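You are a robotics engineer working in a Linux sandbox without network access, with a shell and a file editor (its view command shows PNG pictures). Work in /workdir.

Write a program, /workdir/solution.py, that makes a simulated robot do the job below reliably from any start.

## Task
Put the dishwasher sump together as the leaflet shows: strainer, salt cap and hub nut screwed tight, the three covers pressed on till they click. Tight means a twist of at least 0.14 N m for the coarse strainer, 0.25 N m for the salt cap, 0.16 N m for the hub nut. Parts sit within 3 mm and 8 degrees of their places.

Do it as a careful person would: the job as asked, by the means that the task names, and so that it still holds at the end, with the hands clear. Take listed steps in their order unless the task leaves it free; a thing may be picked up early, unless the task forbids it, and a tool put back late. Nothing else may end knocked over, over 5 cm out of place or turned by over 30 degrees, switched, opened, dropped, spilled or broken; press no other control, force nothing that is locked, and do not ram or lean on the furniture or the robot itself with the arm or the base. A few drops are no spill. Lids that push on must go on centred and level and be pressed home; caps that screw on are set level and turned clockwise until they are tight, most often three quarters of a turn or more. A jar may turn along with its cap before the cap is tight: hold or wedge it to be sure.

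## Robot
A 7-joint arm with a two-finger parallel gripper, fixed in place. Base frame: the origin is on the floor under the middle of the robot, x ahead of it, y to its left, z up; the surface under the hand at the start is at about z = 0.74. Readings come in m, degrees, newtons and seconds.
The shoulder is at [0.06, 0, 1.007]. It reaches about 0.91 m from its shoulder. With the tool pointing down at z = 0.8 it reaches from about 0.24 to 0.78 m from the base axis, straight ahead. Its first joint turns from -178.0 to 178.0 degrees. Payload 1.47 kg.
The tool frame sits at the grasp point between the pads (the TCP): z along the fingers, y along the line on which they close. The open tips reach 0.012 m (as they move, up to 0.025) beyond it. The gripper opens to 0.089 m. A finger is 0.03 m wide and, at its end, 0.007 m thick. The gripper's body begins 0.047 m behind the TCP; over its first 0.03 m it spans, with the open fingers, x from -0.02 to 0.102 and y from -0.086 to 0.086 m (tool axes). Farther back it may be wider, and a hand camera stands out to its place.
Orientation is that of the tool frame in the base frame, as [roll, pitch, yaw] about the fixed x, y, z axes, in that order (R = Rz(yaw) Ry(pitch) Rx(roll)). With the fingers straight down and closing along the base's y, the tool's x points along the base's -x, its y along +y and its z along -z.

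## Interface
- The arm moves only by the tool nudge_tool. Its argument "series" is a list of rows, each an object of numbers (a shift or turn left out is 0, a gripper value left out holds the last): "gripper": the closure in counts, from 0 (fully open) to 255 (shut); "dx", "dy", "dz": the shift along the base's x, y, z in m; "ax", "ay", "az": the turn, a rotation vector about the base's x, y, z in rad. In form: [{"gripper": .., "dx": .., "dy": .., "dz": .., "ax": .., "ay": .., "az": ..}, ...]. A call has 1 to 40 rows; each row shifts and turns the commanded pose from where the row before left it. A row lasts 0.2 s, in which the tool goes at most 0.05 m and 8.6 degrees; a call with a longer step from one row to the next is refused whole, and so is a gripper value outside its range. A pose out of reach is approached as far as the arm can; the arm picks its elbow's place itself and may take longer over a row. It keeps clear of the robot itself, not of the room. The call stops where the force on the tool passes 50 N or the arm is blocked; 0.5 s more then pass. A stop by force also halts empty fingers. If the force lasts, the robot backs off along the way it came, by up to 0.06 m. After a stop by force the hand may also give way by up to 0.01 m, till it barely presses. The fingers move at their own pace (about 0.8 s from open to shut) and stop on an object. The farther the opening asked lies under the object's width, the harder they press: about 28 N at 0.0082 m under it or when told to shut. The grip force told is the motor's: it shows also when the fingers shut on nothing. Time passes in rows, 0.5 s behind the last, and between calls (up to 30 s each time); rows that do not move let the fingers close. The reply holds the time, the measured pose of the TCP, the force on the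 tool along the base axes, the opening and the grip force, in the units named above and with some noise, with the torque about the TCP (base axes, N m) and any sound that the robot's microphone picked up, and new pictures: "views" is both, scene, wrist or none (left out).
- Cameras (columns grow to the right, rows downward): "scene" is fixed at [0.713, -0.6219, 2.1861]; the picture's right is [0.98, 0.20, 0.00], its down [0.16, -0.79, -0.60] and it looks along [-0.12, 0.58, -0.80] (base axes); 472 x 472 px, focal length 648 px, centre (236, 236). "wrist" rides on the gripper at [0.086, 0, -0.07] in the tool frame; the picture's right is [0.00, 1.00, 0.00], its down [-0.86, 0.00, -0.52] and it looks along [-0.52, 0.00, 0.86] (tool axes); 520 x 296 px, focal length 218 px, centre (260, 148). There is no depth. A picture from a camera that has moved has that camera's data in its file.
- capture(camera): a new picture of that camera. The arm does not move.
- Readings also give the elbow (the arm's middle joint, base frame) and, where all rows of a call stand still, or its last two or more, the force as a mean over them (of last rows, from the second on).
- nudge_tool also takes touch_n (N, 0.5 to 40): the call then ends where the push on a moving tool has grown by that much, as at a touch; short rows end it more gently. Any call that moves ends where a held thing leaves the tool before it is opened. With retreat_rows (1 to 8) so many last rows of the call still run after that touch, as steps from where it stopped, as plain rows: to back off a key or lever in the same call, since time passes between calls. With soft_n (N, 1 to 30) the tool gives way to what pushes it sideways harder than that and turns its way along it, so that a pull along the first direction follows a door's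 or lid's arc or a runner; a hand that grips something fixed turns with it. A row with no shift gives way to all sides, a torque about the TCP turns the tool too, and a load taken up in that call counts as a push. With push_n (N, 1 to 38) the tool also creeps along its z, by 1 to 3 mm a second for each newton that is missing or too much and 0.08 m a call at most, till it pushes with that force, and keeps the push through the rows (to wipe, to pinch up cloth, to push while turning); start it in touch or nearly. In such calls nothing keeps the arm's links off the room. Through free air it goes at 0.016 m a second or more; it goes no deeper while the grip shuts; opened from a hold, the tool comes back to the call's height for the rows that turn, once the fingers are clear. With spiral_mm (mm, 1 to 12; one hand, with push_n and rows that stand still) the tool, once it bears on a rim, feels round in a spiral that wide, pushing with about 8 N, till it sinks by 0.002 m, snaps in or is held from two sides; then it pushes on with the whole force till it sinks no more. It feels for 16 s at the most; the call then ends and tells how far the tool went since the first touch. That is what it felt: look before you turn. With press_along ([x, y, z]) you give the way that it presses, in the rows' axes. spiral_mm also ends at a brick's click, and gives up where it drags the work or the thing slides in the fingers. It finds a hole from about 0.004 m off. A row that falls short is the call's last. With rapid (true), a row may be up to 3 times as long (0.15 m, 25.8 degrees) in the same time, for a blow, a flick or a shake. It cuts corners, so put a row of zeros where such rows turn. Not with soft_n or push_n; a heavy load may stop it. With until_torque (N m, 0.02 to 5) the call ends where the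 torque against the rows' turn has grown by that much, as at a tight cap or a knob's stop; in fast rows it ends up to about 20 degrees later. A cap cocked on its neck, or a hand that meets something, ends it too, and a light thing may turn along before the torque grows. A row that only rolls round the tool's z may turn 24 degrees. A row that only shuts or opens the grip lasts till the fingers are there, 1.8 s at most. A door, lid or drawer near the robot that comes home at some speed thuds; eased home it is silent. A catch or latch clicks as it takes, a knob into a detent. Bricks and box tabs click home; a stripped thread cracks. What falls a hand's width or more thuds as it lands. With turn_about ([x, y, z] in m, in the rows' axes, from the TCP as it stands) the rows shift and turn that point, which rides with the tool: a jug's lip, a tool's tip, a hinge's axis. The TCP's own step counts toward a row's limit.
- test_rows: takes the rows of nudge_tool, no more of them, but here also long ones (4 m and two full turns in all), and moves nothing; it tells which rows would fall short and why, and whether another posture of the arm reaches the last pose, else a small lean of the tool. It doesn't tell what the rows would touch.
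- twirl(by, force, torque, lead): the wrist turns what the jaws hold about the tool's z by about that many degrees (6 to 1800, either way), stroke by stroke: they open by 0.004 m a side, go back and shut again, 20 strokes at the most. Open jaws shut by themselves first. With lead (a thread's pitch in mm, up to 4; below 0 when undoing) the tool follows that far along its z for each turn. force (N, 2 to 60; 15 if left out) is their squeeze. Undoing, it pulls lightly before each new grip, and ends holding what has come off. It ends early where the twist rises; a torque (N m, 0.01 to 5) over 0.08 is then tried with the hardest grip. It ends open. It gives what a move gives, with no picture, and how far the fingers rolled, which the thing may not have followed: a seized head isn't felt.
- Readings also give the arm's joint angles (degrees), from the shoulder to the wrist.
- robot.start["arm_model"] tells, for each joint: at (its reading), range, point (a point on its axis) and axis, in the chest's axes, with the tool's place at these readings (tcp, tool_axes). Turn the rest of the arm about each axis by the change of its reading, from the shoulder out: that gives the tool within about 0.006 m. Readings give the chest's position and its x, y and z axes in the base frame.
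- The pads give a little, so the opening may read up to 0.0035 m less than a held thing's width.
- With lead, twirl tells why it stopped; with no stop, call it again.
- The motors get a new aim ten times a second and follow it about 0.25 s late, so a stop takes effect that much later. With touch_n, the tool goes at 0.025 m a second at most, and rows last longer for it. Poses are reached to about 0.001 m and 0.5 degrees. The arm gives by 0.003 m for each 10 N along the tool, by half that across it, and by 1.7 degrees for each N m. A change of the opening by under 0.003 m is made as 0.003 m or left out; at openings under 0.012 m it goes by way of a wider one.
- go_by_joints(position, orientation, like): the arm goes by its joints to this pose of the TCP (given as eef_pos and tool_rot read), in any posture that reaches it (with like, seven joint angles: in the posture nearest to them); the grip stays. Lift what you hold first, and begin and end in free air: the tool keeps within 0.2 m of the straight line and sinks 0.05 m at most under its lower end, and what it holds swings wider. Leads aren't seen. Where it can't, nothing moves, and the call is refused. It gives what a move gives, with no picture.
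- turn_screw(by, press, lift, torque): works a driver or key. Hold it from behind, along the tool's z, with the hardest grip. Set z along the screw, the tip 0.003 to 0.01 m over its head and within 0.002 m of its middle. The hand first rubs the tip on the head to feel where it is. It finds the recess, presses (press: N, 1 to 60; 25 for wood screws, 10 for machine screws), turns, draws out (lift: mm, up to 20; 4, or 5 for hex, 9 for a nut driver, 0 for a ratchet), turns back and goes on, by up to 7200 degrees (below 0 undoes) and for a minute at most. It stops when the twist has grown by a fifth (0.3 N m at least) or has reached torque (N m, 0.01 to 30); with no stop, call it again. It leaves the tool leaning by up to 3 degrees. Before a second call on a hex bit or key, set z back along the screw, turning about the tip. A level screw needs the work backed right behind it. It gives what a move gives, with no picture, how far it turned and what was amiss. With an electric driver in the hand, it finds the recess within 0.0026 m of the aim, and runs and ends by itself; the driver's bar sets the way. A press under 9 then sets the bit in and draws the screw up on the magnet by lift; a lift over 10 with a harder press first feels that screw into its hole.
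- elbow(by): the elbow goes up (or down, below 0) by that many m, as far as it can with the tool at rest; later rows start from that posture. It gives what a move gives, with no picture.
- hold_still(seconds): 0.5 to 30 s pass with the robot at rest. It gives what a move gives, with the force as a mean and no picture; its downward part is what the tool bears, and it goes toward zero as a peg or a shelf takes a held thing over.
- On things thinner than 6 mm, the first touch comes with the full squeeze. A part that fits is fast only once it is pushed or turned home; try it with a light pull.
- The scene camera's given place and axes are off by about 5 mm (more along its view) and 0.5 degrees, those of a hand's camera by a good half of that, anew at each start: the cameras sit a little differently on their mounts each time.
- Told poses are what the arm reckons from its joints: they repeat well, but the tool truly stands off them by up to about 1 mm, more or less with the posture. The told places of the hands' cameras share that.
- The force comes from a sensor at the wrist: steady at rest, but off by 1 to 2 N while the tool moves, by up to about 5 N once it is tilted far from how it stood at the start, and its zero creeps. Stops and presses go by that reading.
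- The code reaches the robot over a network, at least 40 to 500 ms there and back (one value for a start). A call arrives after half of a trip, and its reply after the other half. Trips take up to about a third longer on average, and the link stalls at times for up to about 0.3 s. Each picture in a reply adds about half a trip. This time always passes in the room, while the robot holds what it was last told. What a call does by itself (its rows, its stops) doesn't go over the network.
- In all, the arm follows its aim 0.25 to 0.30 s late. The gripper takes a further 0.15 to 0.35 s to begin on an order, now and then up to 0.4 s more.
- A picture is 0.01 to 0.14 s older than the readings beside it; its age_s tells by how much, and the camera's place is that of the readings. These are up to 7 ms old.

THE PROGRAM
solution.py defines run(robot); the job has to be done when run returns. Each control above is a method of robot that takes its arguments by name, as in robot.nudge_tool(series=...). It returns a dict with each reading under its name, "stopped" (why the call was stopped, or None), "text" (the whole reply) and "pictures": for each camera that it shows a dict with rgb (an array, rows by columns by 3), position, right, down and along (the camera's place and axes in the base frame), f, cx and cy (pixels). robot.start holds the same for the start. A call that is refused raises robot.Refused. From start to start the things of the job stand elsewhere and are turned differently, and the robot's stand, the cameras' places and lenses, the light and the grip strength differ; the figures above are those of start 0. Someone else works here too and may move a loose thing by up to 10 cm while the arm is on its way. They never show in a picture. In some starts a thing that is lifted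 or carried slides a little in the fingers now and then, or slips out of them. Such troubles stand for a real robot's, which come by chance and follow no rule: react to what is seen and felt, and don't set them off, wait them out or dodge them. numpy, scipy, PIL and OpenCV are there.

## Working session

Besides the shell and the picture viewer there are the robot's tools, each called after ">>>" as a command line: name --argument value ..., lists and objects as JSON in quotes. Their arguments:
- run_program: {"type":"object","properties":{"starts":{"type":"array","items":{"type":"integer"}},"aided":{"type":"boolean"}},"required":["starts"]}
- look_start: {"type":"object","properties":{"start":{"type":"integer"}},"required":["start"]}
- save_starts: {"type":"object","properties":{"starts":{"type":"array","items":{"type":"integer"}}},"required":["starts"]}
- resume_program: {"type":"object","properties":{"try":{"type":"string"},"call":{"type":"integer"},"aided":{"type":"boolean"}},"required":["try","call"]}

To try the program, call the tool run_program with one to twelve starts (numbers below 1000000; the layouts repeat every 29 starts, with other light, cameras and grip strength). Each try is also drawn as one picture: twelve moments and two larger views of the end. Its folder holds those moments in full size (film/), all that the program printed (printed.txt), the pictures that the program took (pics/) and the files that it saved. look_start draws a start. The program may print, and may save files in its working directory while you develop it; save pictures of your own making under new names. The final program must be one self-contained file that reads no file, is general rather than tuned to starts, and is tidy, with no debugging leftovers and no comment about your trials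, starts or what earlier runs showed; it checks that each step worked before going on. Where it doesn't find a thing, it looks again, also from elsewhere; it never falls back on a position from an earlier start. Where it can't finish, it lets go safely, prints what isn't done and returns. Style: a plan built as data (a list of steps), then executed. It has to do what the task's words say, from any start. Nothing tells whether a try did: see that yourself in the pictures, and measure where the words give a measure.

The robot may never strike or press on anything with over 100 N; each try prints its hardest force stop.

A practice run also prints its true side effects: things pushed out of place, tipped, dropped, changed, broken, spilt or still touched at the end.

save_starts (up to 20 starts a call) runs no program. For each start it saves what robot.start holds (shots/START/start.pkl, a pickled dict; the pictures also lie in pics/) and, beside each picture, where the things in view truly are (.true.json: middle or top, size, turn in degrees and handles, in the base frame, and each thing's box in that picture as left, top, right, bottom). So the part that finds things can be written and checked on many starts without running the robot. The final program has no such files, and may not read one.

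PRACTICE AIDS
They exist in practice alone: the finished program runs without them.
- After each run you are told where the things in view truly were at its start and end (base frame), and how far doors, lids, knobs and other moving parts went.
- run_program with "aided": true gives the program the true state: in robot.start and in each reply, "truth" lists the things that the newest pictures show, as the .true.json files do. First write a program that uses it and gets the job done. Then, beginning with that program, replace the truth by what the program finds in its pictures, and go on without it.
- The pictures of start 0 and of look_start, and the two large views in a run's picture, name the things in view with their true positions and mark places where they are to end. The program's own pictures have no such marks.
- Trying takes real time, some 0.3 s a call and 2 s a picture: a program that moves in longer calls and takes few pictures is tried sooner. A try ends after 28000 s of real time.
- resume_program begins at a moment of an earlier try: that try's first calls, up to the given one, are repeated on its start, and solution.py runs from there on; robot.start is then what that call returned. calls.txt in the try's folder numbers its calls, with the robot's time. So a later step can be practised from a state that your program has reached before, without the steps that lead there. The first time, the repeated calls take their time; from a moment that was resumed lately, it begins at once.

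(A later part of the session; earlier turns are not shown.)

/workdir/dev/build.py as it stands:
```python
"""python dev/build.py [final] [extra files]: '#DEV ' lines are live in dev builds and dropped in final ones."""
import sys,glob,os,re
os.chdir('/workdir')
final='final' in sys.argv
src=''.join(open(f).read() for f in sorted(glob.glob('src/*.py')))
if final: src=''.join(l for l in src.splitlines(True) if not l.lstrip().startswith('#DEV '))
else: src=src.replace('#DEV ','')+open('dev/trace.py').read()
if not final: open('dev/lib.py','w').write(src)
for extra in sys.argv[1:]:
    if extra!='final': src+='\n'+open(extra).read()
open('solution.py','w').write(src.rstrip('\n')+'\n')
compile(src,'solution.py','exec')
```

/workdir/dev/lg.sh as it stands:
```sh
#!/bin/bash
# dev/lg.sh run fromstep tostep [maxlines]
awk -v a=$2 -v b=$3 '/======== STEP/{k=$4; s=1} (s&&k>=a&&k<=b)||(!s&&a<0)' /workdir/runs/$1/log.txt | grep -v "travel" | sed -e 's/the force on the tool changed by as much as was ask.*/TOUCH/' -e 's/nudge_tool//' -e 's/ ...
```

```bash
cd /workdir; wc -l src/*.py; ls runs | tail -15
```

```text
   118 src/a_head.py
   210 src/b_shapes.py
    63 src/c_parts.py
   206 src/d_vision.py
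   175 src/e_arm.py
    70 src/f_bench.py
   191 src/g_world.py
   192 src/h_grips.py
    59 src/i_pilot.py
   173 src/j_scout.py
   451 src/k_job.py
  1908 total
032_start53
033_start37
034_start47
035_start53
036_start36
037_start59
037_start61
037_start63
037_start64
037_start65
037_start66
037_start67
037_start70
037_start76
037_start82
```

```bash
cd /workdir; cat src/k_job.py
```

```text
# ------------------------------------------------------------------ the job

@dataclass(frozen=True)
class Step:
    """A part for a seat, and how it is fixed there. Heights are of its foot over the plate, in mm: it enters
    the seat, is lowered to where it is set, and ends at rest. A thread has a lead (mm) and a twist (N m)."""
    part: Part
    seat: str
    fixing: str
    entry: float
    set: float
    rest: float
    lead: float = 0
    twist: float = 0


class Hand:
    """Takes parts up and lets them go."""

    def __init__(self, arm, bench, pilot, scout, planner):
        self.arm, self.bench, self.pilot, self.scout, self.planner = arm, bench, pilot, scout, planner
        self.idle = arm.force

    def approach(self, part, reach):
        """Brings the open fingers over the part, and gives the pose in which to close them; None if it has moved."""
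        before = self.bench.poses[part]
        ahead = reach.tool.into(before.out(part.shape.hub.hull))[:, 2].min()
        #DEV trace('plan', part.name, 'lean', 180 - reach.tool.tilt, reach.tool.into(before.p) * 1000, reach.cost, reach.opening * 1000)
        self.pilot.travel(reach.tool @ Pose(Z * min(ahead - 0.04, -0.03)), Arm.FULL, reach.angles)
        if not self.scout.is_still_there(part, self.arm.view()):
            return None
        now = self.bench.poses[part]
        return Pose(now.p, swing(before.axis, now.axis)) @ reach.tool.shifted(-before.p)

    def grip(self, part, choose):
        """Closes the fingers on the part, in the way that choose gives for it as it lies."""
        arm, pilot = self.arm, self.pilot
        if part not in self.bench.poses:
            self.scout.seek(part)
        hold, reach = choose()
        while (tool := self.approach(part, reach)) is None:
            self.scout.seek(part)
            hold, reach = choose()
        arm.follow([Pose(tool.p + tool.axis * tool.into(arm.aim.p)[2], tool.R)], reach.opening)
        self.idle = arm.force
        beyond = 3 * MM if part.soft else 1.5 * MM * (part.shape.thin and hold.pitch < 1)
        if not arm.follow([tool @ Pose(Z * beyond)], step=0.004, touch_n=4):
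            if arm.pose.into(tool.p)[2] > 2 * MM:
                self.planner.failed.append(tool)
                raise Setback("the fingers met something")
            arm.shift(-tool.axis * max(0, tip_reach(hold.width) - tip_reach(reach.opening)))
        arm.fingers(0, look=True)
        #DEV trace('gripped', arm.pose.into(tool.p) * 1000, arm.opening * 1000, hold.width * 1000, arm.grip, arm.force)
        if not arm.holds_something or not -4 * MM < arm.opening - hold.width < 2 * MM:
            self.planner.failed.append(tool)
            raise Setback("the fingers did not close on it")
        off = (arm.pose.into(tool.out(hold.pose.p)) - hold.pose.p) * [not part.soft, 0, 1]
        pilot.part, pilot.hold = part, replace(hold, pose=hold.pose.shifted(off))
        del self.bench.poses[part]
        if hold.is_central():
            self.scout.gauge()

    def prise(self, ring):
        """Gets a slanting fingertip under a ring that fits round its peg, and tips the ring over the peg, the way that it has begun to go."""
        arm, radius, R = self.arm, ring.shape.radius, turn(X, -45) @ tool_axes(0)
        edge, off = np.array([0, 0.012, tip_reach(0.024)]), self.bench.off_peg(self.bench.poses[ring]) / (2 * MM)
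        holds = [Hold(Pose(edge - R @ [0, -radius - 3 * MM, -1.8 * MM], R), 0.010)]
        holds.append(Hold(Pose(np.zeros(3), turn(Z, 180)) @ holds[0].pose, 0.010))
        lies = [(off @ off - np.linalg.norm(off) * off @ pose.R[:, 1], pose) for _, pose in self.planner.as_it_lies(ring, self.bench.poses[ring])]
        reach = min(filter(None, (self.planner.reach(ring, hold, lies) for hold in holds)), key=lambda way: way.cost, default=None)
        if reach is None:
            raise Setback("there is no way to get under it")
        if tool := self.approach(ring, reach):
            self.planner.failed.append(reach.tool)
            inward = unit(tool.axis * [1, 1, 0])
            path = [tool.shifted((across * inward + up * Z) * MM) for across, up in ((0, 0), (7, 0), (8, 3.3), (9.5, 6.3), (17, 6.8), (-2, 7.5))]
            arm.fingers(0.024)
            arm.follow([tool @ Pose(-0.01 * Z)])
            arm.follow(path, step=0.002, touch_n=12)
            self.withdraw()

    def rake(self, part):
        """Sets a corner of the shut fingertips down behind a flat part or a wing, and draws it to where it may be gripped."""
        arm, reach = self.arm, self.planner.rake(part)
        if tool := reach and self.approach(part, reach):
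            self.planner.failed.append(reach.tool)
            arm.fingers(0.004)
            arm.follow([tool.shifted(0.015 * Z)], step=0.02)
            if not arm.shift(-0.018 * Z, step=0.002, touch_n=3):
                arm.shift(MM * Z)
            arm.shift(-Planner.DRAW * unit(tool.axis * [1, 1, 0]), step=0.004, touch_n=6)
            arm.shift(0.025 * Z, step=0.01)

    def comes_up(self, rise):
        """Lifts the held part gently, and tells whether it came free. What weighs more than a part is put back."""
        arm, start = self.arm, self.arm.aim
        for _ in range(3):
            up = arm.follow([start.shifted(rise * Z)], step=0.004, touch_n=10)
            heavy = self.idle[2] - arm.force[2] > 3
            if up or heavy or not arm.holds_something:
                break
        #DEV trace('lifted', up, arm.force - self.idle)
        if not arm.holds_something:
            self.planner.failed.append(start)
            raise Setback("it slipped out of the fingers")
        if heavy or not up:
            arm.follow([start], step=0.004, touch_n=20)
        return up and not heavy

    def lift(self):
        if not self.comes_up(0.016):
            self.planner.failed.append(self.arm.aim)
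            self.let_go(min(Arm.FULL, self.arm.opening + 0.014))
            raise Setback("it did not come up")

    def let_go(self, opening):
        pilot = self.pilot
        if pilot.part:
            self.bench.poses[pilot.part], self.scout.sights[pilot.part] = pilot.load, []
            pilot.part = pilot.hold = None
        self.arm.fingers(opening)

    def withdraw(self):
        """Draws the fingers back along themselves, opens them wide and looks."""
        arm = self.arm
        arm.follow([arm.chain.within_reach(arm.aim @ Pose(-0.03 * Z))], step=0.015)
        arm.follow([arm.chain.within_reach(arm.aim @ Pose(-0.025 * Z))], Arm.FULL, look=True)

    def spare_place(self):
        """The Reach for putting the held part down within easy reach, or None."""
        planner, part, hold = self.planner, self.pilot.part, self.pilot.hold
        return planner.reach(part, hold, planner.spare_rests(part, True)) or planner.reach(part, hold, planner.spare_rests(part, False))

    def set_aside(self):
        arm, pilot, reach = self.arm, self.pilot, self.spare_place()
        if reach is None:
            raise Setback("there is no place to put it down")
        pilot.travel(reach.tool.shifted(0.025 * Z), like=reach.angles)
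        arm.shift(-0.034 * Z, step=0.002, touch_n=4)
        self.let_go(reach.opening)
        self.withdraw()

    def bear_down(self, most, done):
        """Presses straight down, harder and harder, eases off again, and tells whether that got it done."""
        arm, top, idle = self.arm, self.arm.pose.p[2], self.arm.force
        for _ in range(14):
            push = arm.force - idle
            if done() or push[2] > most or self.pilot.part and top - arm.pose.p[2] > 6 * MM:
                break
            arm.shift((0.25 * push * [1, 1, 0] - 2.5 * Z) * MM)
            #DEV trace('push', (arm.pose.p[2] - top) * 1000, arm.force, arm.sounds)
        success = done()
        arm.follow([arm.pose])
        return success


class Fitter:
    """Carries out the steps."""
    TRIES = 8

    def __init__(self, robot):
        self.arm, self.bench = Arm(robot), Bench(Sump())
        self.pilot, self.planner = Pilot(self.arm, self.bench), Planner(self.arm.chain, self.bench)
        self.scout = Scout(self.arm, self.bench, self.pilot)
        self.hand = Hand(self.arm, self.bench, self.pilot, self.scout, self.planner)
        self.fast = False

    def rests(self, step):
        home = self.bench.seat(step.seat).shifted(Z * step.set * MM)
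        yaws = span(180, 7.5)[1:] if step.part.shape.hub is step.part.shape else (0, 180)
        higher = (0, 3, 6) if step.part.soft or step.fixing == "lay" and step.entry > step.set + 10 else (0,)
        return [(more / 3, home @ Pose(Z * more * MM, turn(Z, yaw))) for yaw in yaws for more in higher]

    def height(self, step, pose):
        return self.bench.seat(step.seat).into(pose.p)[2] / MM

    def sits(self, step, pose, highest):
        """Whether the pose is level on the seat and not over this height, with any wings along the plate."""
        seat, shape = self.bench.seat(step.seat), step.part.shape
        x, y, z = seat.into(pose.p) / MM
        level = pose.tilt < 7 or isinstance(shape, Ball)
        in_line = shape.hub is shape or abs(angle_between(pose.R[:, 0], seat.R[:, 1]) - 90) < 5
        return np.hypot(x, y) < 3 and level and in_line and step.rest - 4 < z < highest + 3

    def is_set(self, step):
        pose = self.bench.poses.get(step.part)
        if pose and step.part.soft:
            return pose.tilt < 30 and np.linalg.norm(self.bench.seat(step.seat).into(pose.p)[:2]) < 6 * MM
        return pose is not None and self.sits(step, pose, step.rest if step.fixing == "lay" else step.set)

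    def choose(self, step):
        """A grip with which to set the part in and fasten it; else one with which to stand it or lay it within easy reach."""
        planner, part, rests = self.planner, step.part, self.rests(step)
        for _ in range(4):
            if part.soft and self.bench.is_round_peg(self.bench.poses[part]):
                self.hand.prise(part)
            elif way := planner.transfer(part, (rests, 3 if step.lead else 0, Hold.is_straight), (rests, 9, Hold.is_handy), (planner.spare_rests(part, True), np.inf, bool),
                                         (rests, np.inf, Hold.is_central), (planner.spare_rests(part, False), np.inf, bool)):
                return way
            elif part.shape.height < 0.02:
                self.hand.rake(part)
            self.scout.seek(part)
        raise Setback("there is no way to take it")

    def choose_straight(self, step):
        part = step.part
        way = self.planner.transfer(part, (self.planner.as_it_lies(part, self.bench.poses[part]), np.inf, Hold.is_straight))
        if way is None or not self.is_set(step):
            raise Setback("it cannot be taken from above")
        return way

    def fetch(self, step):
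        """Gets the part into the hand in such a way that it can be set in, and gives that Reach."""
        for _ in range(5):
            if not self.pilot.part:
                self.hand.grip(step.part, lambda: self.choose(step))
                self.hand.lift()
            reach = self.pilot.hold.is_central() and self.planner.reach(step.part, self.pilot.hold, self.rests(step))
            if reach and (self.pilot.hold.is_handy() or not self.hand.spare_place()):
                return reach
            self.hand.set_aside()
            self.scout.seek(step.part)
        raise Setback("it cannot be taken the right way")

    def line_up(self, step):
        """Brings the part over its seat by eye, and gives the height at which to let it go and the opening for that."""
        for _ in range(4):
            reach = self.fetch(step)
            home = reach.tool @ self.pilot.hold.pose
            low, planned = self.height(step, home), self.bench.seat(step.seat).p
            self.pilot.travel(reach.tool.shifted(Z * (step.entry + 16 - low) * MM), like=reach.angles)
            slid = self.scout.gauge(carried=True)
            if not self.scout.sight_sump():
                self.scout.check_sump()
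            elif not slid and np.linalg.norm(self.bench.seat(step.seat).p - planned) < 5 * MM:
                break
        else:
            raise Setback("it cannot be lined up with its seat")
        over = Pose(self.bench.seat(step.seat).p + Z * (step.entry + 4) * MM, home.R)
        self.arm.follow([over @ self.pilot.hold.pose.inverse()], step=0.005)
        self.hand.idle = self.arm.force
        #DEV keep('over', name=step.part.name, seat=over.p, load=self.pilot.load)
        return low, reach.opening

    def set_in(self, step, low):
        """Lowers the part by touch, and feels round for the way in where it meets a rim."""
        arm, pilot = self.arm, self.pilot
        for attempt in range(3):
            arm.shift(Z * (low - 4 * (step.fixing != "lay") - self.height(step, pilot.load)) * MM, step=0.002, touch_n=4)
            height = self.height(step, pilot.load)
            #DEV trace('down', step.part.name, height, (pilot.load.p - self.bench.seat(step.seat).p)[:2] * 1000, arm.force)
            if not arm.holds_something:
                raise Setback("it slipped out of the fingers")
            threaded_on = step.fixing == "lay" and height < step.entry - 3
            if height < low + (6.5 if attempt else 2.5) or threaded_on and attempt:
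                return
            if threaded_on:
                arm.shift(0.7 * MM * unit(arm.force * [1, 1, 0]))
            elif attempt < 2 and np.linalg.norm(self.bench.seat(step.seat).into(pilot.load.p)[:2]) < 4 * MM:
                arm.send([{}] * 5, arm.aim, push_n=8, spiral_mm=3, press_along=[0, 0, -1])
            else:
                break
        self.take_off(step, "it does not go onto its seat")

    def take_off(self, step, why):
        """Lifts the part off for another try, unless its seat turns out to hold it."""
        if self.hand.comes_up(max(step.entry + 6 - self.height(step, self.pilot.load), 10) * MM):
            raise Setback(why)

    def slip_on(self, step, low):
        """Hooks the ring's far side over the neck, draws it snug against that, and brings the near side down."""
        load, hold, inner = self.pilot.load, self.pilot.hold, step.part.shape.profile[0, 0]
        near = unit((self.arm.pose.out(Z * tip_reach(hold.width)) - load.p) * [1, 1, 0])
        path = []
        for out, near_side, far_side in ((-6, low + 14, 18), (-6, low + 3, 7), (2, low + 3, 7), (2.5, low, 10)):
            R = spin(np.cross(near, Z) * np.arcsin((near_side - far_side) * MM / (2 * inner)))
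            foot = self.bench.seat(step.seat).p + (out * near + near_side * Z) * MM + inner * (near - R @ near)
            path.append(Pose(foot, R @ load.R) @ hold.pose.inverse())
        self.arm.follow(path, step=0.002, touch_n=8)
        #DEV trace('slipped on', self.height(step, self.pilot.load), self.arm.force, self.arm.opening * 1000)

    def touch_top(self, step, gap, height, rests):
        """Sets the fingertips down, this far apart, on what should be at this height over the part's foot."""
        reach = self.planner.reach(step.part, Hold(Pose(Z * (tip_reach(gap) + height), tool_axes(0)), gap), rests)
        if reach is None:
            raise Setback("there is no way to press it")
        self.planner.failed.append(reach.tool)
        self.pilot.travel(reach.tool.shifted(0.028 * Z), gap, reach.angles)
        self.arm.shift(-0.031 * Z, step=0.002, touch_n=4)

    def clicked(self):
        return any("snap" in sound or "click" in sound for sound in self.arm.sounds)

    def lay(self, step, opening):
        self.hand.let_go(opening)
        self.fast = True

    def smooth(self, step, opening):
        """Lets the ring fall over its neck, wipes off what stays on the rim, and runs the fingertips down beside the neck till they feel it lie flat."""
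        arm, ring, beside = self.arm, step.part, 0.046
        if self.pilot.part:
            self.hand.let_go(opening)
            self.hand.withdraw()
        known = self.bench.poses[ring]
        level = Pose(self.bench.seat(step.seat).p, swing(known.axis, Z) @ known.R)
        self.touch_top(step, 0.036, (step.entry + 1) * MM, [(8 * (1 - abs(pose.R[:, 1] @ level.R[:, 1])), pose) for _, pose in self.planner.as_it_lies(ring, level)])
        #DEV trace('on the rim', self.height(step, arm.pose @ Pose(Z * tip_reach(0.036))), arm.force)
        arm.follow([arm.pose.shifted(-MM * Z)], beside)

        def gap():
            return self.height(step, arm.pose @ Pose(Z * (tip_reach(beside) + ring.shape.height))) - step.rest

        arm.shift(-(gap() + 5) * MM * Z, step=0.002, touch_n=4)
        self.fast = self.hand.bear_down(16, lambda: gap() < 1.5) and gap() > -2.5
        #DEV trace('smoothed', gap(), self.fast)

    def press(self, step, opening):
        """Presses the cover on: in the grip if it is held straight, else with the shut fingertips."""
        if self.pilot.part and self.pilot.hold.pitch < 10:
            self.hand.bear_down(24, self.clicked)
        self.hand.let_go(opening)
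        if not self.clicked():
            self.hand.withdraw()
            self.touch_top(step, 0.004, step.part.shape.height, self.planner.as_it_lies(step.part, self.bench.seat(step.seat).shifted(Z * step.rest * MM)))
            self.hand.bear_down(32, self.clicked)
        self.fast = self.clicked()

    def screw(self, step, opening):
        """Turns the part clockwise till it is tight."""
        arm, pilot = self.arm, self.pilot
        if pilot.part and not pilot.hold.is_straight():
            self.hand.let_go(opening)
            self.hand.withdraw()
        if not pilot.part:
            self.hand.grip(step.part, lambda: self.choose_straight(step))
        for _ in range(5):
            before = arm.pose.p[2]
            arm.twirl(by=720, force=20, torque=step.twist + 0.13, lead=step.lead)
            #DEV trace('twirled', self.height(step, pilot.load), arm.force)
            if arm.stopped:
                break
            if before - arm.pose.p[2] < 0.6 * step.lead * MM and self.height(step, pilot.load) > step.set - step.lead:
                arm.fingers(0)
                self.take_off(step, "the thread does not take")
        self.fast = "torque asked" in (arm.stopped or "")
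        self.hand.let_go(opening)

    def sittings(self, step):
        """How the part may sit on its seat: poses, rises of them in mm, and the leeway. A ring that was not felt to lie flat may hang on the neck."""
        seat, known, shape = self.bench.seat(step.seat), self.bench.poses[step.part], step.part.shape
        level = Pose(seat.p, swing(known.axis, Z) @ known.R)
        if step.part.soft:
            hanging = [seat @ Pose(np.zeros(3), turn(Z, yaw)) @ Pose(np.array([0, -1.5, 8.5]) * MM, turn(X, 21)) for yaw in range(0, 360, 20)]
            return [level] if self.fast else hanging, np.zeros(1), (1.5, 1.5, 0.3, 1.5, 1.5, 0)
        poses = [level @ Pose(np.zeros(3), turn(Z, yaw)) for yaw in ((0,) if shape.hub is shape else span(90, 4))]
        return poses, np.arange(step.rest - 2, step.entry + 3, 0.5), (1, 1, 1, 4, 4, 5)

    def confirm(self, step):
        """Looks whether the part has ended where it belongs, from further sides if need be, and checks that it is fast."""
        self.hand.withdraw()
        if not self.scout.sight_sump():
            self.scout.check_sump()
        scout, seat, part = self.scout, self.bench.seat(step.seat), step.part
        ways = self.sittings(step)
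        pose = scout.on_seat(part, [self.arm.view()], *ways)
        if not (pose and self.sits(step, pose, step.rest)):
            scout.sights[part] = scout.look_about(seat.p + Z * step.rest * MM, 0.2)
            pose = scout.on_seat(part, scout.sights[part], *ways)
        if pose is None:
            scout.seek(part)
            raise Setback("it is not on its seat")
        self.bench.poses[part] = pose
        if not self.sits(step, pose, step.rest):
            raise Setback("it is not home")
        if not self.fast:
            raise Setback("it is not fast")
        self.bench.poses[part] = Pose(seat.p + Z * step.rest * MM, swing(pose.axis, Z) @ pose.R)
        if step.fixing in ("press", "screw"):
            self.bench.sump.caps[step.seat] = part.shape, self.bench.sump.seat(step.seat) + Z * step.rest * MM

    def recover(self, step):
        """After a setback: unless the part is still held, backs the hand out and looks where the part is."""
        arm, lost = self.arm, self.pilot.part
        if not (lost and arm.holds_something):
            self.hand.let_go(min(Arm.FULL, arm.opening + 0.014))
            self.hand.withdraw()
            if lost or not self.is_set(step):
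                self.scout.seek(step.part)

    def carry_out(self, step):
        self.arm.sounds.clear()
        for attempt in range(self.TRIES):
            try:
                if attempt:
                    self.recover(step)
                opening = Arm.FULL
                if not self.is_set(step):
                    low, opening = self.line_up(step)
                    (self.slip_on if step.part.soft else self.set_in)(step, low)
                getattr(self, step.fixing)(step, opening)
                return self.confirm(step)
            except Setback as trouble:
                print(f"{step.part.name}: {trouble}")
                #DEV trace('SETBACK', step.part.name, trouble)
        raise Stuck(f"the {step.part.name} could not be fitted")

    def stand_clear(self):
        """Puts down what the hand still holds, and takes the hand up and away."""
        arm = self.arm
        if self.pilot.part and arm.holds_something:
            try:
                self.hand.set_aside()
            except Setback:
                arm.shift(-0.2 * Z, step=0.004, touch_n=4)
        self.hand.let_go(Arm.FULL)
        arm.follow([self.pilot.raised(arm.aim, 1.02)], touch_n=10)


PLAN = [
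    Step(IMPELLER, "pump", "lay", entry=21, set=1, rest=0),
    Step(FLOAT, "float", "lay", entry=30, set=1, rest=0),
    Step(BALL, "valve", "lay", entry=8, set=3, rest=0),
    Step(PUMP_COVER, "pump", "press", entry=24, set=1.5, rest=0),
    Step(DOME, "float", "press", entry=30, set=1.5, rest=0),
    Step(VALVE_CAP, "valve", "press", entry=20, set=1.5, rest=0),
    Step(SEAL, "salt", "smooth", entry=15.2, set=16, rest=0),
    Step(MESH, "filter", "lay", entry=13, set=1, rest=0),
    Step(SALT_CAP, "salt", "screw", entry=15.2, set=11.3, rest=4, lead=2, twist=0.25),
    Step(STRAINER, "filter", "screw", entry=38, set=5, rest=1, lead=4, twist=0.14),
    Step(BEARING, "tower", "lay", entry=104, set=64.5, rest=63.5),
    Step(SPRAY_ARM, "tower", "lay", entry=104, set=69.5, rest=68.5),
    Step(WASHER, "tower", "lay", entry=104, set=88.5, rest=86.5),
    Step(NUT, "tower", "screw", entry=104, set=102, rest=91, lead=2, twist=0.16),
]


def run(robot):
    fitter, todo = Fitter(robot), list(PLAN)
    try:
        #DEV todo = todo[resume(fitter) or 0:]
        fitter.scout.survey([step.part for step in PLAN])
        while todo:
            #DEV checkpoint(fitter, PLAN.index(todo[0]))
            fitter.carry_out(todo[0])
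            todo.pop(0)
    except (Setback, Stuck) as trouble:
        print(f"Stopped, as {trouble}. Not done: {', '.join(step.part.name for step in todo)}.")
        #DEV trace('STUCK', trouble)
    fitter.stand_clear()
```

```bash
cd /workdir; cat src/e_arm.py src/i_pilot.py
```

```text
# ------------------------------------------------------------------ the arm

class Chain:
    """The arm's joints, from the model that the robot gives of itself."""

    def __init__(self, start):
        model = start["arm_model"]
        chest = Pose(np.array(start["chest position"], float), np.array(start["chest axes"], float).T)
        self.rest, self.points, self.axes = np.array(model["at"]), chest.out(model["point"]), unit(np.array(model["axis"]) @ chest.R.T)
        self.tool = told_pose(start)
        self.limits = np.array(model["range"], float).T + np.outer([1, -1], [5, 5, 25, 5, 25, 8, 25])
        self.shoulder, elbow, wrist = self.points[[1, 3, 5]]
        self.stretch = np.linalg.norm(elbow - self.shoulder) + np.linalg.norm(wrist - elbow)
        behind = self.tool.into(wrist)
        self.wrist_back, self.wrist_side = -behind[2], np.hypot(behind[0], behind[1])

    def bearing(self, point):
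        return heading(point - self.shoulder)

    def outward(self, points):
        return unit((points - self.shoulder) * [1, 1, 0])

    def radius(self, points):
        return np.linalg.norm((points - self.shoulder)[..., :2], axis=-1)

    def slack(self, p, z):
        """How much farther the arm could stretch or fold with the TCP at p and the fingers along z; below 0 is out of reach."""
        out = self.outward(p - self.wrist_back * z)
        wrist = p - self.wrist_back * z - self.wrist_side * unit(out - (out * z).sum(-1, keepdims=True) * z)
        away = np.linalg.norm(wrist - self.shoulder, axis=-1)
        return np.minimum(self.stretch - 0.006 - away, np.minimum(away - 0.17, self.radius(wrist) - 0.14))

    def within_reach(self, pose):
        """The pose, drawn in or pushed out till the arm reaches it with ease."""
        out, shifts = self.outward(pose.p), span(0.3, 0.005)
        fine = self.slack(pose.p + shifts[:, None] * out, pose.axis) > 0.004
        fine &= self.radius(pose.p) + shifts > 0.25
        return pose.shifted(out * shifts[np.argmin(np.abs(shifts) + ~fine)])

    def forward(self, angles):
        """The tool's pose, and each joint's place and axis."""
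        moved, points, axes = Pose(np.zeros(3)), [], []
        for point, axis, change in zip(self.points, self.axes, angles - self.rest):
            points.append(moved.out(point))
            axes.append(moved.R @ axis)
            R = turn(axis, change)
            moved = moved @ Pose(point - R @ point, R)
        return moved @ self.tool, np.array(points), np.array(axes)

    def roll(self, p, R):
        """The last joint's angle in the plain posture, roughly."""
        x, z = R[..., 0], R[..., 2]
        level, out = x + x[..., 2:] / np.maximum(1 - z[..., 2:], 1e-6) * (z - Z), self.outward(p - self.wrist_back * z)
        return wrap(np.degrees(np.arctan2(out[..., 1], out[..., 0]) - np.arctan2(level[..., 1], level[..., 0])))

    def solve(self, pose, angles=None, plain=True):
        """Joint angles for the pose, or None: in the plain posture with the elbow up, or else next to the given ones."""
        if angles is None:
            angles = np.array([self.bearing(pose.p - self.wrist_back * pose.axis), 15, 0, 100, 0, 70, self.roll(pose.p, pose.R)])
        for k in range(60):
            tool, points, axes = self.forward(angles)
            error = np.concatenate([pose.p - tool.p, 0.2 * rotation_vector(pose.R @ tool.R.T)])
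            if k >= 25 * plain and np.linalg.norm(error) < 0.3 * MM:
                return angles
            J = np.vstack([np.cross(axes, tool.p - points).T, 0.2 * axes.T])
            pull = -np.radians(angles) * [0, 0, 0.3, 0, 0.06, 0, 0.02] * (plain and k < 20)
            step = pull + J.T @ np.linalg.solve(J @ J.T + 5e-5 * np.eye(6), error - J @ pull)
            angles = np.clip(angles + np.degrees(step) / max(1, np.abs(step).max() / 0.3), *self.limits)
        return None

    def spheres(self, angles):
        """Balls (x, y, z, radius) that hold the forearm and the wrist."""
        _, points, _ = self.forward(angles)
        centres = [points[3] + (points[5] - points[3]) * t for t in (0.5, 0.7, 0.85, 1)] + [(points[5] + points[6]) / 2]
        return np.column_stack([centres, np.full(5, 0.055)])


def told_pose(reply):
    return Pose(np.array(reply["eef_pos"], float), Rotation.from_euler("xyz", reply["tool_rot"], degrees=True).as_matrix())


def straight(start, end, step):
    turned = rotation_vector(end.R @ start.R.T)
    n = int(max(1, np.ceil(np.linalg.norm(end.p - start.p) / step), np.ceil(np.degrees(np.linalg.norm(turned)) / 7.5)))
    return [Pose(start.p + (end.p - start.p) * k / n, spin(turned * k / n) @ start.R) for k in range(1, n + 1)]


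class Arm:
    """The robot's controls, in terms of poses of the tool."""
    FULL = 0.0888
    EYE = np.array([0.087, 0, -0.071])
    GAZE = unit(np.array([-0.517, 0, 0.856]))

    def __init__(self, robot):
        self.robot, self.chain, self.optics = robot, Chain(robot.start), Optics()
        self.sounds = []
        self.note(robot.start)
        self.aim, self.asked = self.pose, self.opening

    def note(self, reply):
        self.reply, self.pose, self.joints = reply, told_pose(reply), np.array(reply["joint angles"], float)
        self.force = np.array(reply.get("mean force", reply["contact_force"]), float)
        self.opening, self.grip, self.stopped = reply["gripper_width"], reply["grasp_force"], reply["stopped"]
        self.sounds += [reply["heard"]] if reply.get("heard") else []

    @property
    def holds_something(self):
        return self.asked == 0 and self.opening > 5 * MM and self.grip > 8

    def view(self, camera="wrist"):
        """The picture that came with the last reply, or else a new one."""
        if camera not in self.reply.get("pictures", {}):
            self.send([{}], self.aim, views=camera)
        picture = self.reply["pictures"][camera]
        return View(picture, self.optics, self.pose, self.opening) if camera == "wrist" else View(picture, Optics())

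    def send(self, rows, goal, **options):
        """Runs the rows, and tells whether they led to the goal."""
        self.note(self.robot.nudge_tool(series=rows, **options))
        give = 4 * MM + 0.9 * MM * np.linalg.norm(self.force)
        there = np.linalg.norm(self.pose.p - goal.p) < give and twist_between(self.pose, goal) < 3 and not self.stopped
        self.aim = goal if there and "push_n" not in options else self.pose
        return there

    def follow(self, poses, opening=None, step=0.045, look=False, **options):
        """Goes through the poses in straight lines, and tells whether it got to the last one."""
        path = [self.aim]
        for pose in poses:
            path += straight(path[-1], pose, step)
        rows = [dict(zip(("dx", "dy", "dz", "ax", "ay", "az"), map(float, [*(b.p - a.p), *rotation_vector(b.R @ a.R.T)])))
                for a, b in zip(path, path[1:])]
        if opening is not None and opening != self.asked:
            rows[0]["gripper"] = self.counts(opening)
        while len(rows) > 38:
            if not self.send(rows[:38], path[38], **options):
                return False
            rows, path = rows[38:], path[38:]
        return self.send(rows + [{}, {}], path[-1], **options, **({"views": "wrist"} if look else {}))

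    def swing(self, pose, angles):
        """Goes to the pose by the joints, in stages if need be, and tells whether it got there."""
        orientation = Rotation.from_matrix(pose.R).as_euler("xyz", degrees=True).tolist()
        try:
            self.note(self.robot.go_by_joints(position=pose.p.tolist(), orientation=orientation, like=angles.tolist()))
        except self.robot.Refused:
            half = (self.joints + angles) / 2
            return np.abs(angles - half).max() > 12 and self.swing(self.chain.forward(half)[0], half) and self.swing(pose, angles)
        self.aim = self.pose if self.stopped else pose
        return not self.stopped

    def counts(self, opening):
        self.asked = opening
        return int(np.clip(round((0.0893 - opening) / 0.00035), 0, 255))

    def fingers(self, opening, look=False):
        self.send([{"gripper": self.counts(opening)}, {}, {}], self.aim, **({"views": "wrist"} if look else {}))

    def shift(self, way, **options):
        return self.follow([self.aim.shifted(way)], **options)

    def twirl(self, **options):
        self.note(self.robot.twirl(**options))
        self.aim, self.asked = self.pose, self.opening

    def unwind(self):
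        """Turns the hand back and raises the elbow, after twirling has wound the arm up."""
        self.follow([self.aim @ Pose(np.zeros(3), turn(Z, -0.8 * self.joints[6]))])
        self.note(self.robot.elbow(by=0.3))
        self.aim = self.pose

    def gazing(self, point, distance, yaw, lean=0.0, raised=0.0):
        """A pose from which the hand camera sees the point at this distance, raised degrees above the picture's middle."""
        R = tool_axes(yaw, lean)
        return self.chain.within_reach(Pose(point - R @ (self.EYE + distance * turn(Y, raised) @ self.GAZE), R))


# ------------------------------------------------------------------ getting about

class Pilot:
    """Takes the hand, and the part that it holds, clear over the things on the bench."""
    OVER_ALL = TABLE + 0.095

    def __init__(self, arm, bench):
        self.arm, self.chain, self.bench = arm, arm.chain, bench
        self.part = self.hold = None

    @property
    def load(self):
        """Where the held part is."""
        return self.arm.pose @ self.hold.pose

    def outline(self, opening):
        balls = hand_balls(opening)
        if self.part:
            hull = self.hold.pose.out(self.part.shape.hull[::3])
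            balls = np.vstack([balls, np.column_stack([hull, 0 * hull[:, 0]])])
        return balls

    def is_clear(self, start, end, outline):
        """Whether the arm stays well over everything as its joints go from start to end."""
        for angles in np.linspace(start, end, 3 + int(np.abs(end - start).max() / 4)):
            tool = self.chain.forward(angles)[0]
            balls = np.vstack([placed(outline, tool.p, tool.R), self.chain.spheres(angles)])
            if (balls[:, 2] - balls[:, 3]).min() < self.OVER_ALL or self.bench.room(balls, self.part) < 0.025:
                return False
        return True

    def raised(self, pose, height):
        """The pose at no less than this height; the higher, the farther in from the leaflet."""
        if pose.p[2] >= height:
            return pose
        inward = max(0.0, self.chain.radius(pose.p) - np.interp(height, [0.92, 1.04], [0.9, 0.55]))
        return self.chain.within_reach(pose.shifted(Z * (height - pose.p[2]) - inward * self.chain.outward(pose.p)))

    def travel(self, goal, opening=None, like=None):
        """Goes up no higher than it must, across by the joints, and down to the goal, in a posture like the given one."""
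        arm, angles = self.arm, self.chain.solve(goal, like, plain=like is None)
        if angles is None:
            raise Setback("that is out of reach")
        if abs(arm.joints[2]) > 55:
            arm.follow([self.raised(arm.aim, 0.98)])
            arm.unwind()
        outline = self.outline(arm.opening)
        for height in np.arange(0.85, 1.15, 0.015):
            start, end = self.raised(arm.aim, height), self.raised(goal, height)
            ends = self.chain.solve(start, arm.joints, plain=False), self.chain.solve(end, angles)
            if ends[0] is not None and ends[1] is not None and self.is_clear(*ends, outline):
                #DEV trace('travel', goal.p * 1000, 'at', height)
                there = (start is arm.aim or arm.follow([start])) and arm.swing(end, ends[1]) and arm.follow([goal], opening, look=True)
                if not there:
                    raise Setback(f"the arm stopped on its way ({arm.stopped})")
                return
        raise Setback("there is no free way")
```

>>> resume_program --try "037_start76" --call 255 --aided true

```text
start 76: the program ran to its end; ended at 787 s after 51 calls; force stops 0; side effects: none; picture: runs/038_start76/film.png
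truly, at the start (base frame, m): dishwasher sump middle [0.548, 0.338, 0.811], turned -45.0 degrees; valve ball middle [0.364, 0.414, 0.762], turned -11.0 degrees; pump impeller middle [0.375, 0.269, 0.752], turned 159.0 degrees; mesh filter middle [0.288, 0.693, 0.765], turned 104.0 degrees; flood float middle [0.13, 0.51, 0.758], turned -130.0 degrees; salt cap seal middle [0.63, 0.093, 0.763], turned -45.0 degrees; bearing ring middle [0.689, 0.034, 0.763], turned -45.0 degrees; spray arm middle [0.799, 0.003, 0.761], turned 47.0 degrees; thrust washer middle [0.756, 0.101, 0.762], turned -45.0 degrees; valve cap middle [0.265, 0.584, 0.766], turned -46.0 degrees; pump cover middle [0.317, 0.53, 0.767], turned -46.0 degrees; coarse strainer middle [0.353, 0.211, 0.763], turned -168.0 degrees; float dome middle [0.165, 0.446, 0.76], turned -146.0 degrees; salt cap middle [0.479, 0.142, 0.751], turned 22.0 degrees; hub nut middle [0.823, 0.203, 0.762], turned -28.0 degrees; sump parts board middle [0.321, 0.526, 0.748], turned -46.0 degrees
truly, at the end (base frame, m): dishwasher sump middle [0.546, 0.335, 0.811], turned -44.0 degrees; mesh filter middle [0.44, 0.37, 0.797], turned 68.0 degrees; flood float middle [0.659, 0.308, 0.789], turned -140.0 degrees; salt cap seal middle [0.584, 0.229, 0.78], turned -46.0 degrees; bearing ring middle [0.688, 0.036, 0.763], turned -46.0 degrees; spray arm middle [0.799, 0.005, 0.761], turned 46.0 degrees; thrust washer middle [0.756, 0.103, 0.762], turned -46.0 degrees; valve cap middle [0.517, 0.448, 0.792], turned -68.0 degrees; pump cover middle [0.506, 0.294, 0.794], turned -99.0 degrees; coarse strainer middle [0.44, 0.37, 0.807], turned -55.0 degrees; float dome middle [0.66, 0.308, 0.798], turned 170.0 degrees;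 salt cap middle [0.583, 0.23, 0.793], turned 121.0 degrees; hub nut middle [0.824, 0.205, 0.762], turned -28.0 degrees; sump parts board middle [0.321, 0.526, 0.748], turned -46.0 degrees; sump leaflet middle [0.757, 0.528, 0.873], turned -43.0 degrees; dishtowel middle [0.439, 0.731, 0.768], its own corners [[0.395, 0.714, 0.741], [0.373, 0.779, 0.766], [0.362, 0.744, 0.768], [0.551, 0.675, 0.754]], 16% lying open
coarse strainer: it did not come up
```

```bash
cd /workdir; dev/lg.sh 038_start76 -1 20 90 | cut -c1-190
```

```text
[0] ======== STEP 9 coarse strainer clock 656.20
[0] plan coarse strainer lean 58.51 [22.8 -0. 67.2] 2.14 47.40
[1] {} -> [436.6 369.3 999.8] F [0.0, -0.3, -0.5] Tz 0.00 w 88.40 0.00 ['out of reach, approached as far as the arm can: row 3 (row 3: joint 7 at its end (1 is at the shoulder); short by 0.0
[3] elbow {'by': 0.3} -> [436.9 369.1 1000.8] F [0.3, -0.5, -0.7] Tz 0.00 w 88.40 0.00 ['out of reach, approached as far as the arm can: row 1'] 
[5] close look coarse strainer 0.03 [-1.2 0.7 0.7] 80.31 80.88
[10] board 1.70 1.90 [0.8 -1. -0.] 0.37
[10] seen coarse strainer 0.00 None None
[30] seen coarse strainer 0.63 [441.9 370.7 778.] 0.00
[30] plan coarse strainer lean 0.00 [-0. -0. 69.5] 0.52 47.40
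[32] close look coarse strainer 0.62 [-1.1 -1.2 1.1] 2.81 0.00
[35] gripped [0.1 0.6 0.9] 32.00 33.40 27.80 [-1.2 1.2 -0.2]
[35] gauge coarse strainer 0.40 [1.2 0.1 -0.] [0. 1. -0.1] 
[36] {'touch_n': 10} -> [442.3 370.6 849.2] F [-1.0, 0.2, -3.5] Tz 0.03 w 31.70 27.20 [] row 4: TOUCH
[37] {'touch_n': 10} -> [442.4 370.9 849.5] F [-1.9, 1.6, -9.4] Tz 0.02 w 31.70 27.90 [] row 4: TOUCH
[37] lifted False [-1.9 1.6 -8.9]
[39] SETBACK coarse strainer it did not come up
[42] plan coarse strainer lean 1.48 [0. -0. 71.] 0.40 47.40
[44] close look coarse strainer 0.67 [0.3 -0.6 0.1] 1.58 1.48
[47] gripped [-0.1 -0.3 0.3] 32.00 33.40 28.20 [-0.2 -0.7 -0.3]
[47] gauge coarse strainer 0.32 [-0.2 -0.1 0.] [0. -0.5 0.] 
[48] twirl {'by': 720, 'force': 20, 'torque': 0.27, 'lead': 4} -> [440.2 368.8 848.8] F [-0.11, -0.04, -0.67] Tz 0.00 w 47.50 0.10 ['fingers rolled: 173.0', 'strokes: 4', 'stopped: the twist
[48] twirled -0.51 [-0.1 -0. -0.7]
[51] sump now 0.79 [-0.3 -1.4 0.] 0.34
[51] ON SEAT coarse strainer 0.70 0.70 [-0.1 0.3 -0.6] 1.29
[51] ======== STEP 10 bearing ring clock 786.90
[51] wall 80.07 cpu 3.37 pics 20
```

```bash
cd /workdir; python dev/build.py dev/rec.py; cat dev/sm.py; cat dev/rec.py
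```

```text
"""python dev/sm.py NNN: setbacks and end state of each try of a batch"""
import sys,glob,re
for d in sorted(glob.glob(f'/workdir/runs/{sys.argv[1]}_*'),key=lambda d:int(d.split('start')[-1])):
    try: T=open(d+'/log.txt').read().splitlines()
    except OSError: print(d,'no log'); continue
    s=int(d.split('start')[-1]); steps=[l for l in T if '== STEP' in l]
    print(f"== {s} (L{s%29}) steps {len(steps)}",T[-1][:60])
    ev=[]
    for l in T:
        n=l.split(']')[0][1:]
        if 'SETBACK' in l or 'STUCK' in l: ev.append(n+':'+re.sub(r'\(.*left the tool.*','SLIP',l.split(' ',2)[2])[:60])
        elif 'SLID' in l: ev.append(n+':SLID')
        elif 'passed its limit' in l: ev.append(n+':FORCE')
        elif 'thud' in l: ev.append(n+':thud')
        elif 'Error' in l or 'REFUSED' in l: ev.append(n+':'+l[:100])
    if ev: print('   '+' | '.join(ev[:14]))

import pickle as _pk, time as _tm, traceback as _tb
class _Rec:
    def __init__(s,r): s._r=r; s.start=r.start; s.Refused=r.Refused; s.log=[('start',{},r.start)]; s.tag=''; s.kept=[]; _REC[0]=s
    def __getattr__(s,n):
        f=getattr(s._r,n)
        def g(**k):
            try: o=f(**k)
            except s.Refused as e:
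                trace('   REFUSED',n,e); raise
            o['tag']=s.tag; s.log.append((n,k,o))
            known=('clock','eef_pos','tool_rot','contact_force','ft_torque','gripper_width','grasp_force','joint','elbow','chest','mean force','stopped in row','stops so far')
            extra=[l for l in o['text'].splitlines() if not l.startswith(known) and 'picture' not in l]
            opts={a:b for a,b in k.items() if a not in('series','position','orientation','like','views','press_along')}
            if 'eef_pos' in o and (extra or o['stopped'] or 'push_n' in opts):
                trace('   ',n,opts,'->',np.array(o['eef_pos'])*1000,'F',o.get('mean force',o['contact_force']),'Tz',o['ft_torque'][2],'w',o['gripper_width']*1000,o['grasp_force'],extra,(o['stopped'] or '')[:70].replace('stopped in ','').replace('the force on the tool changed by as much as was asked','TOUCH'))
            return o
        return g
_run=run
def run(robot):
    robot=_Rec(robot); t0=_tm.time(); c0=_tm.process_time()
    try: _run(robot)
    except Exception: trace(_tb.format_exc()); raise
    finally:
        trace('wall',_tm.time()-t0,'cpu',_tm.process_time()-c0,'pics',sum('wrist' in o.get('pictures',{}) for _,_,o in robot.log))
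        open('log.txt','w').write('\n'.join(_LINES)+'\n'); _pk.dump(robot.log,open('log.pkl','wb')); _pk.dump(robot.kept,open('kept.pkl','wb'))
```

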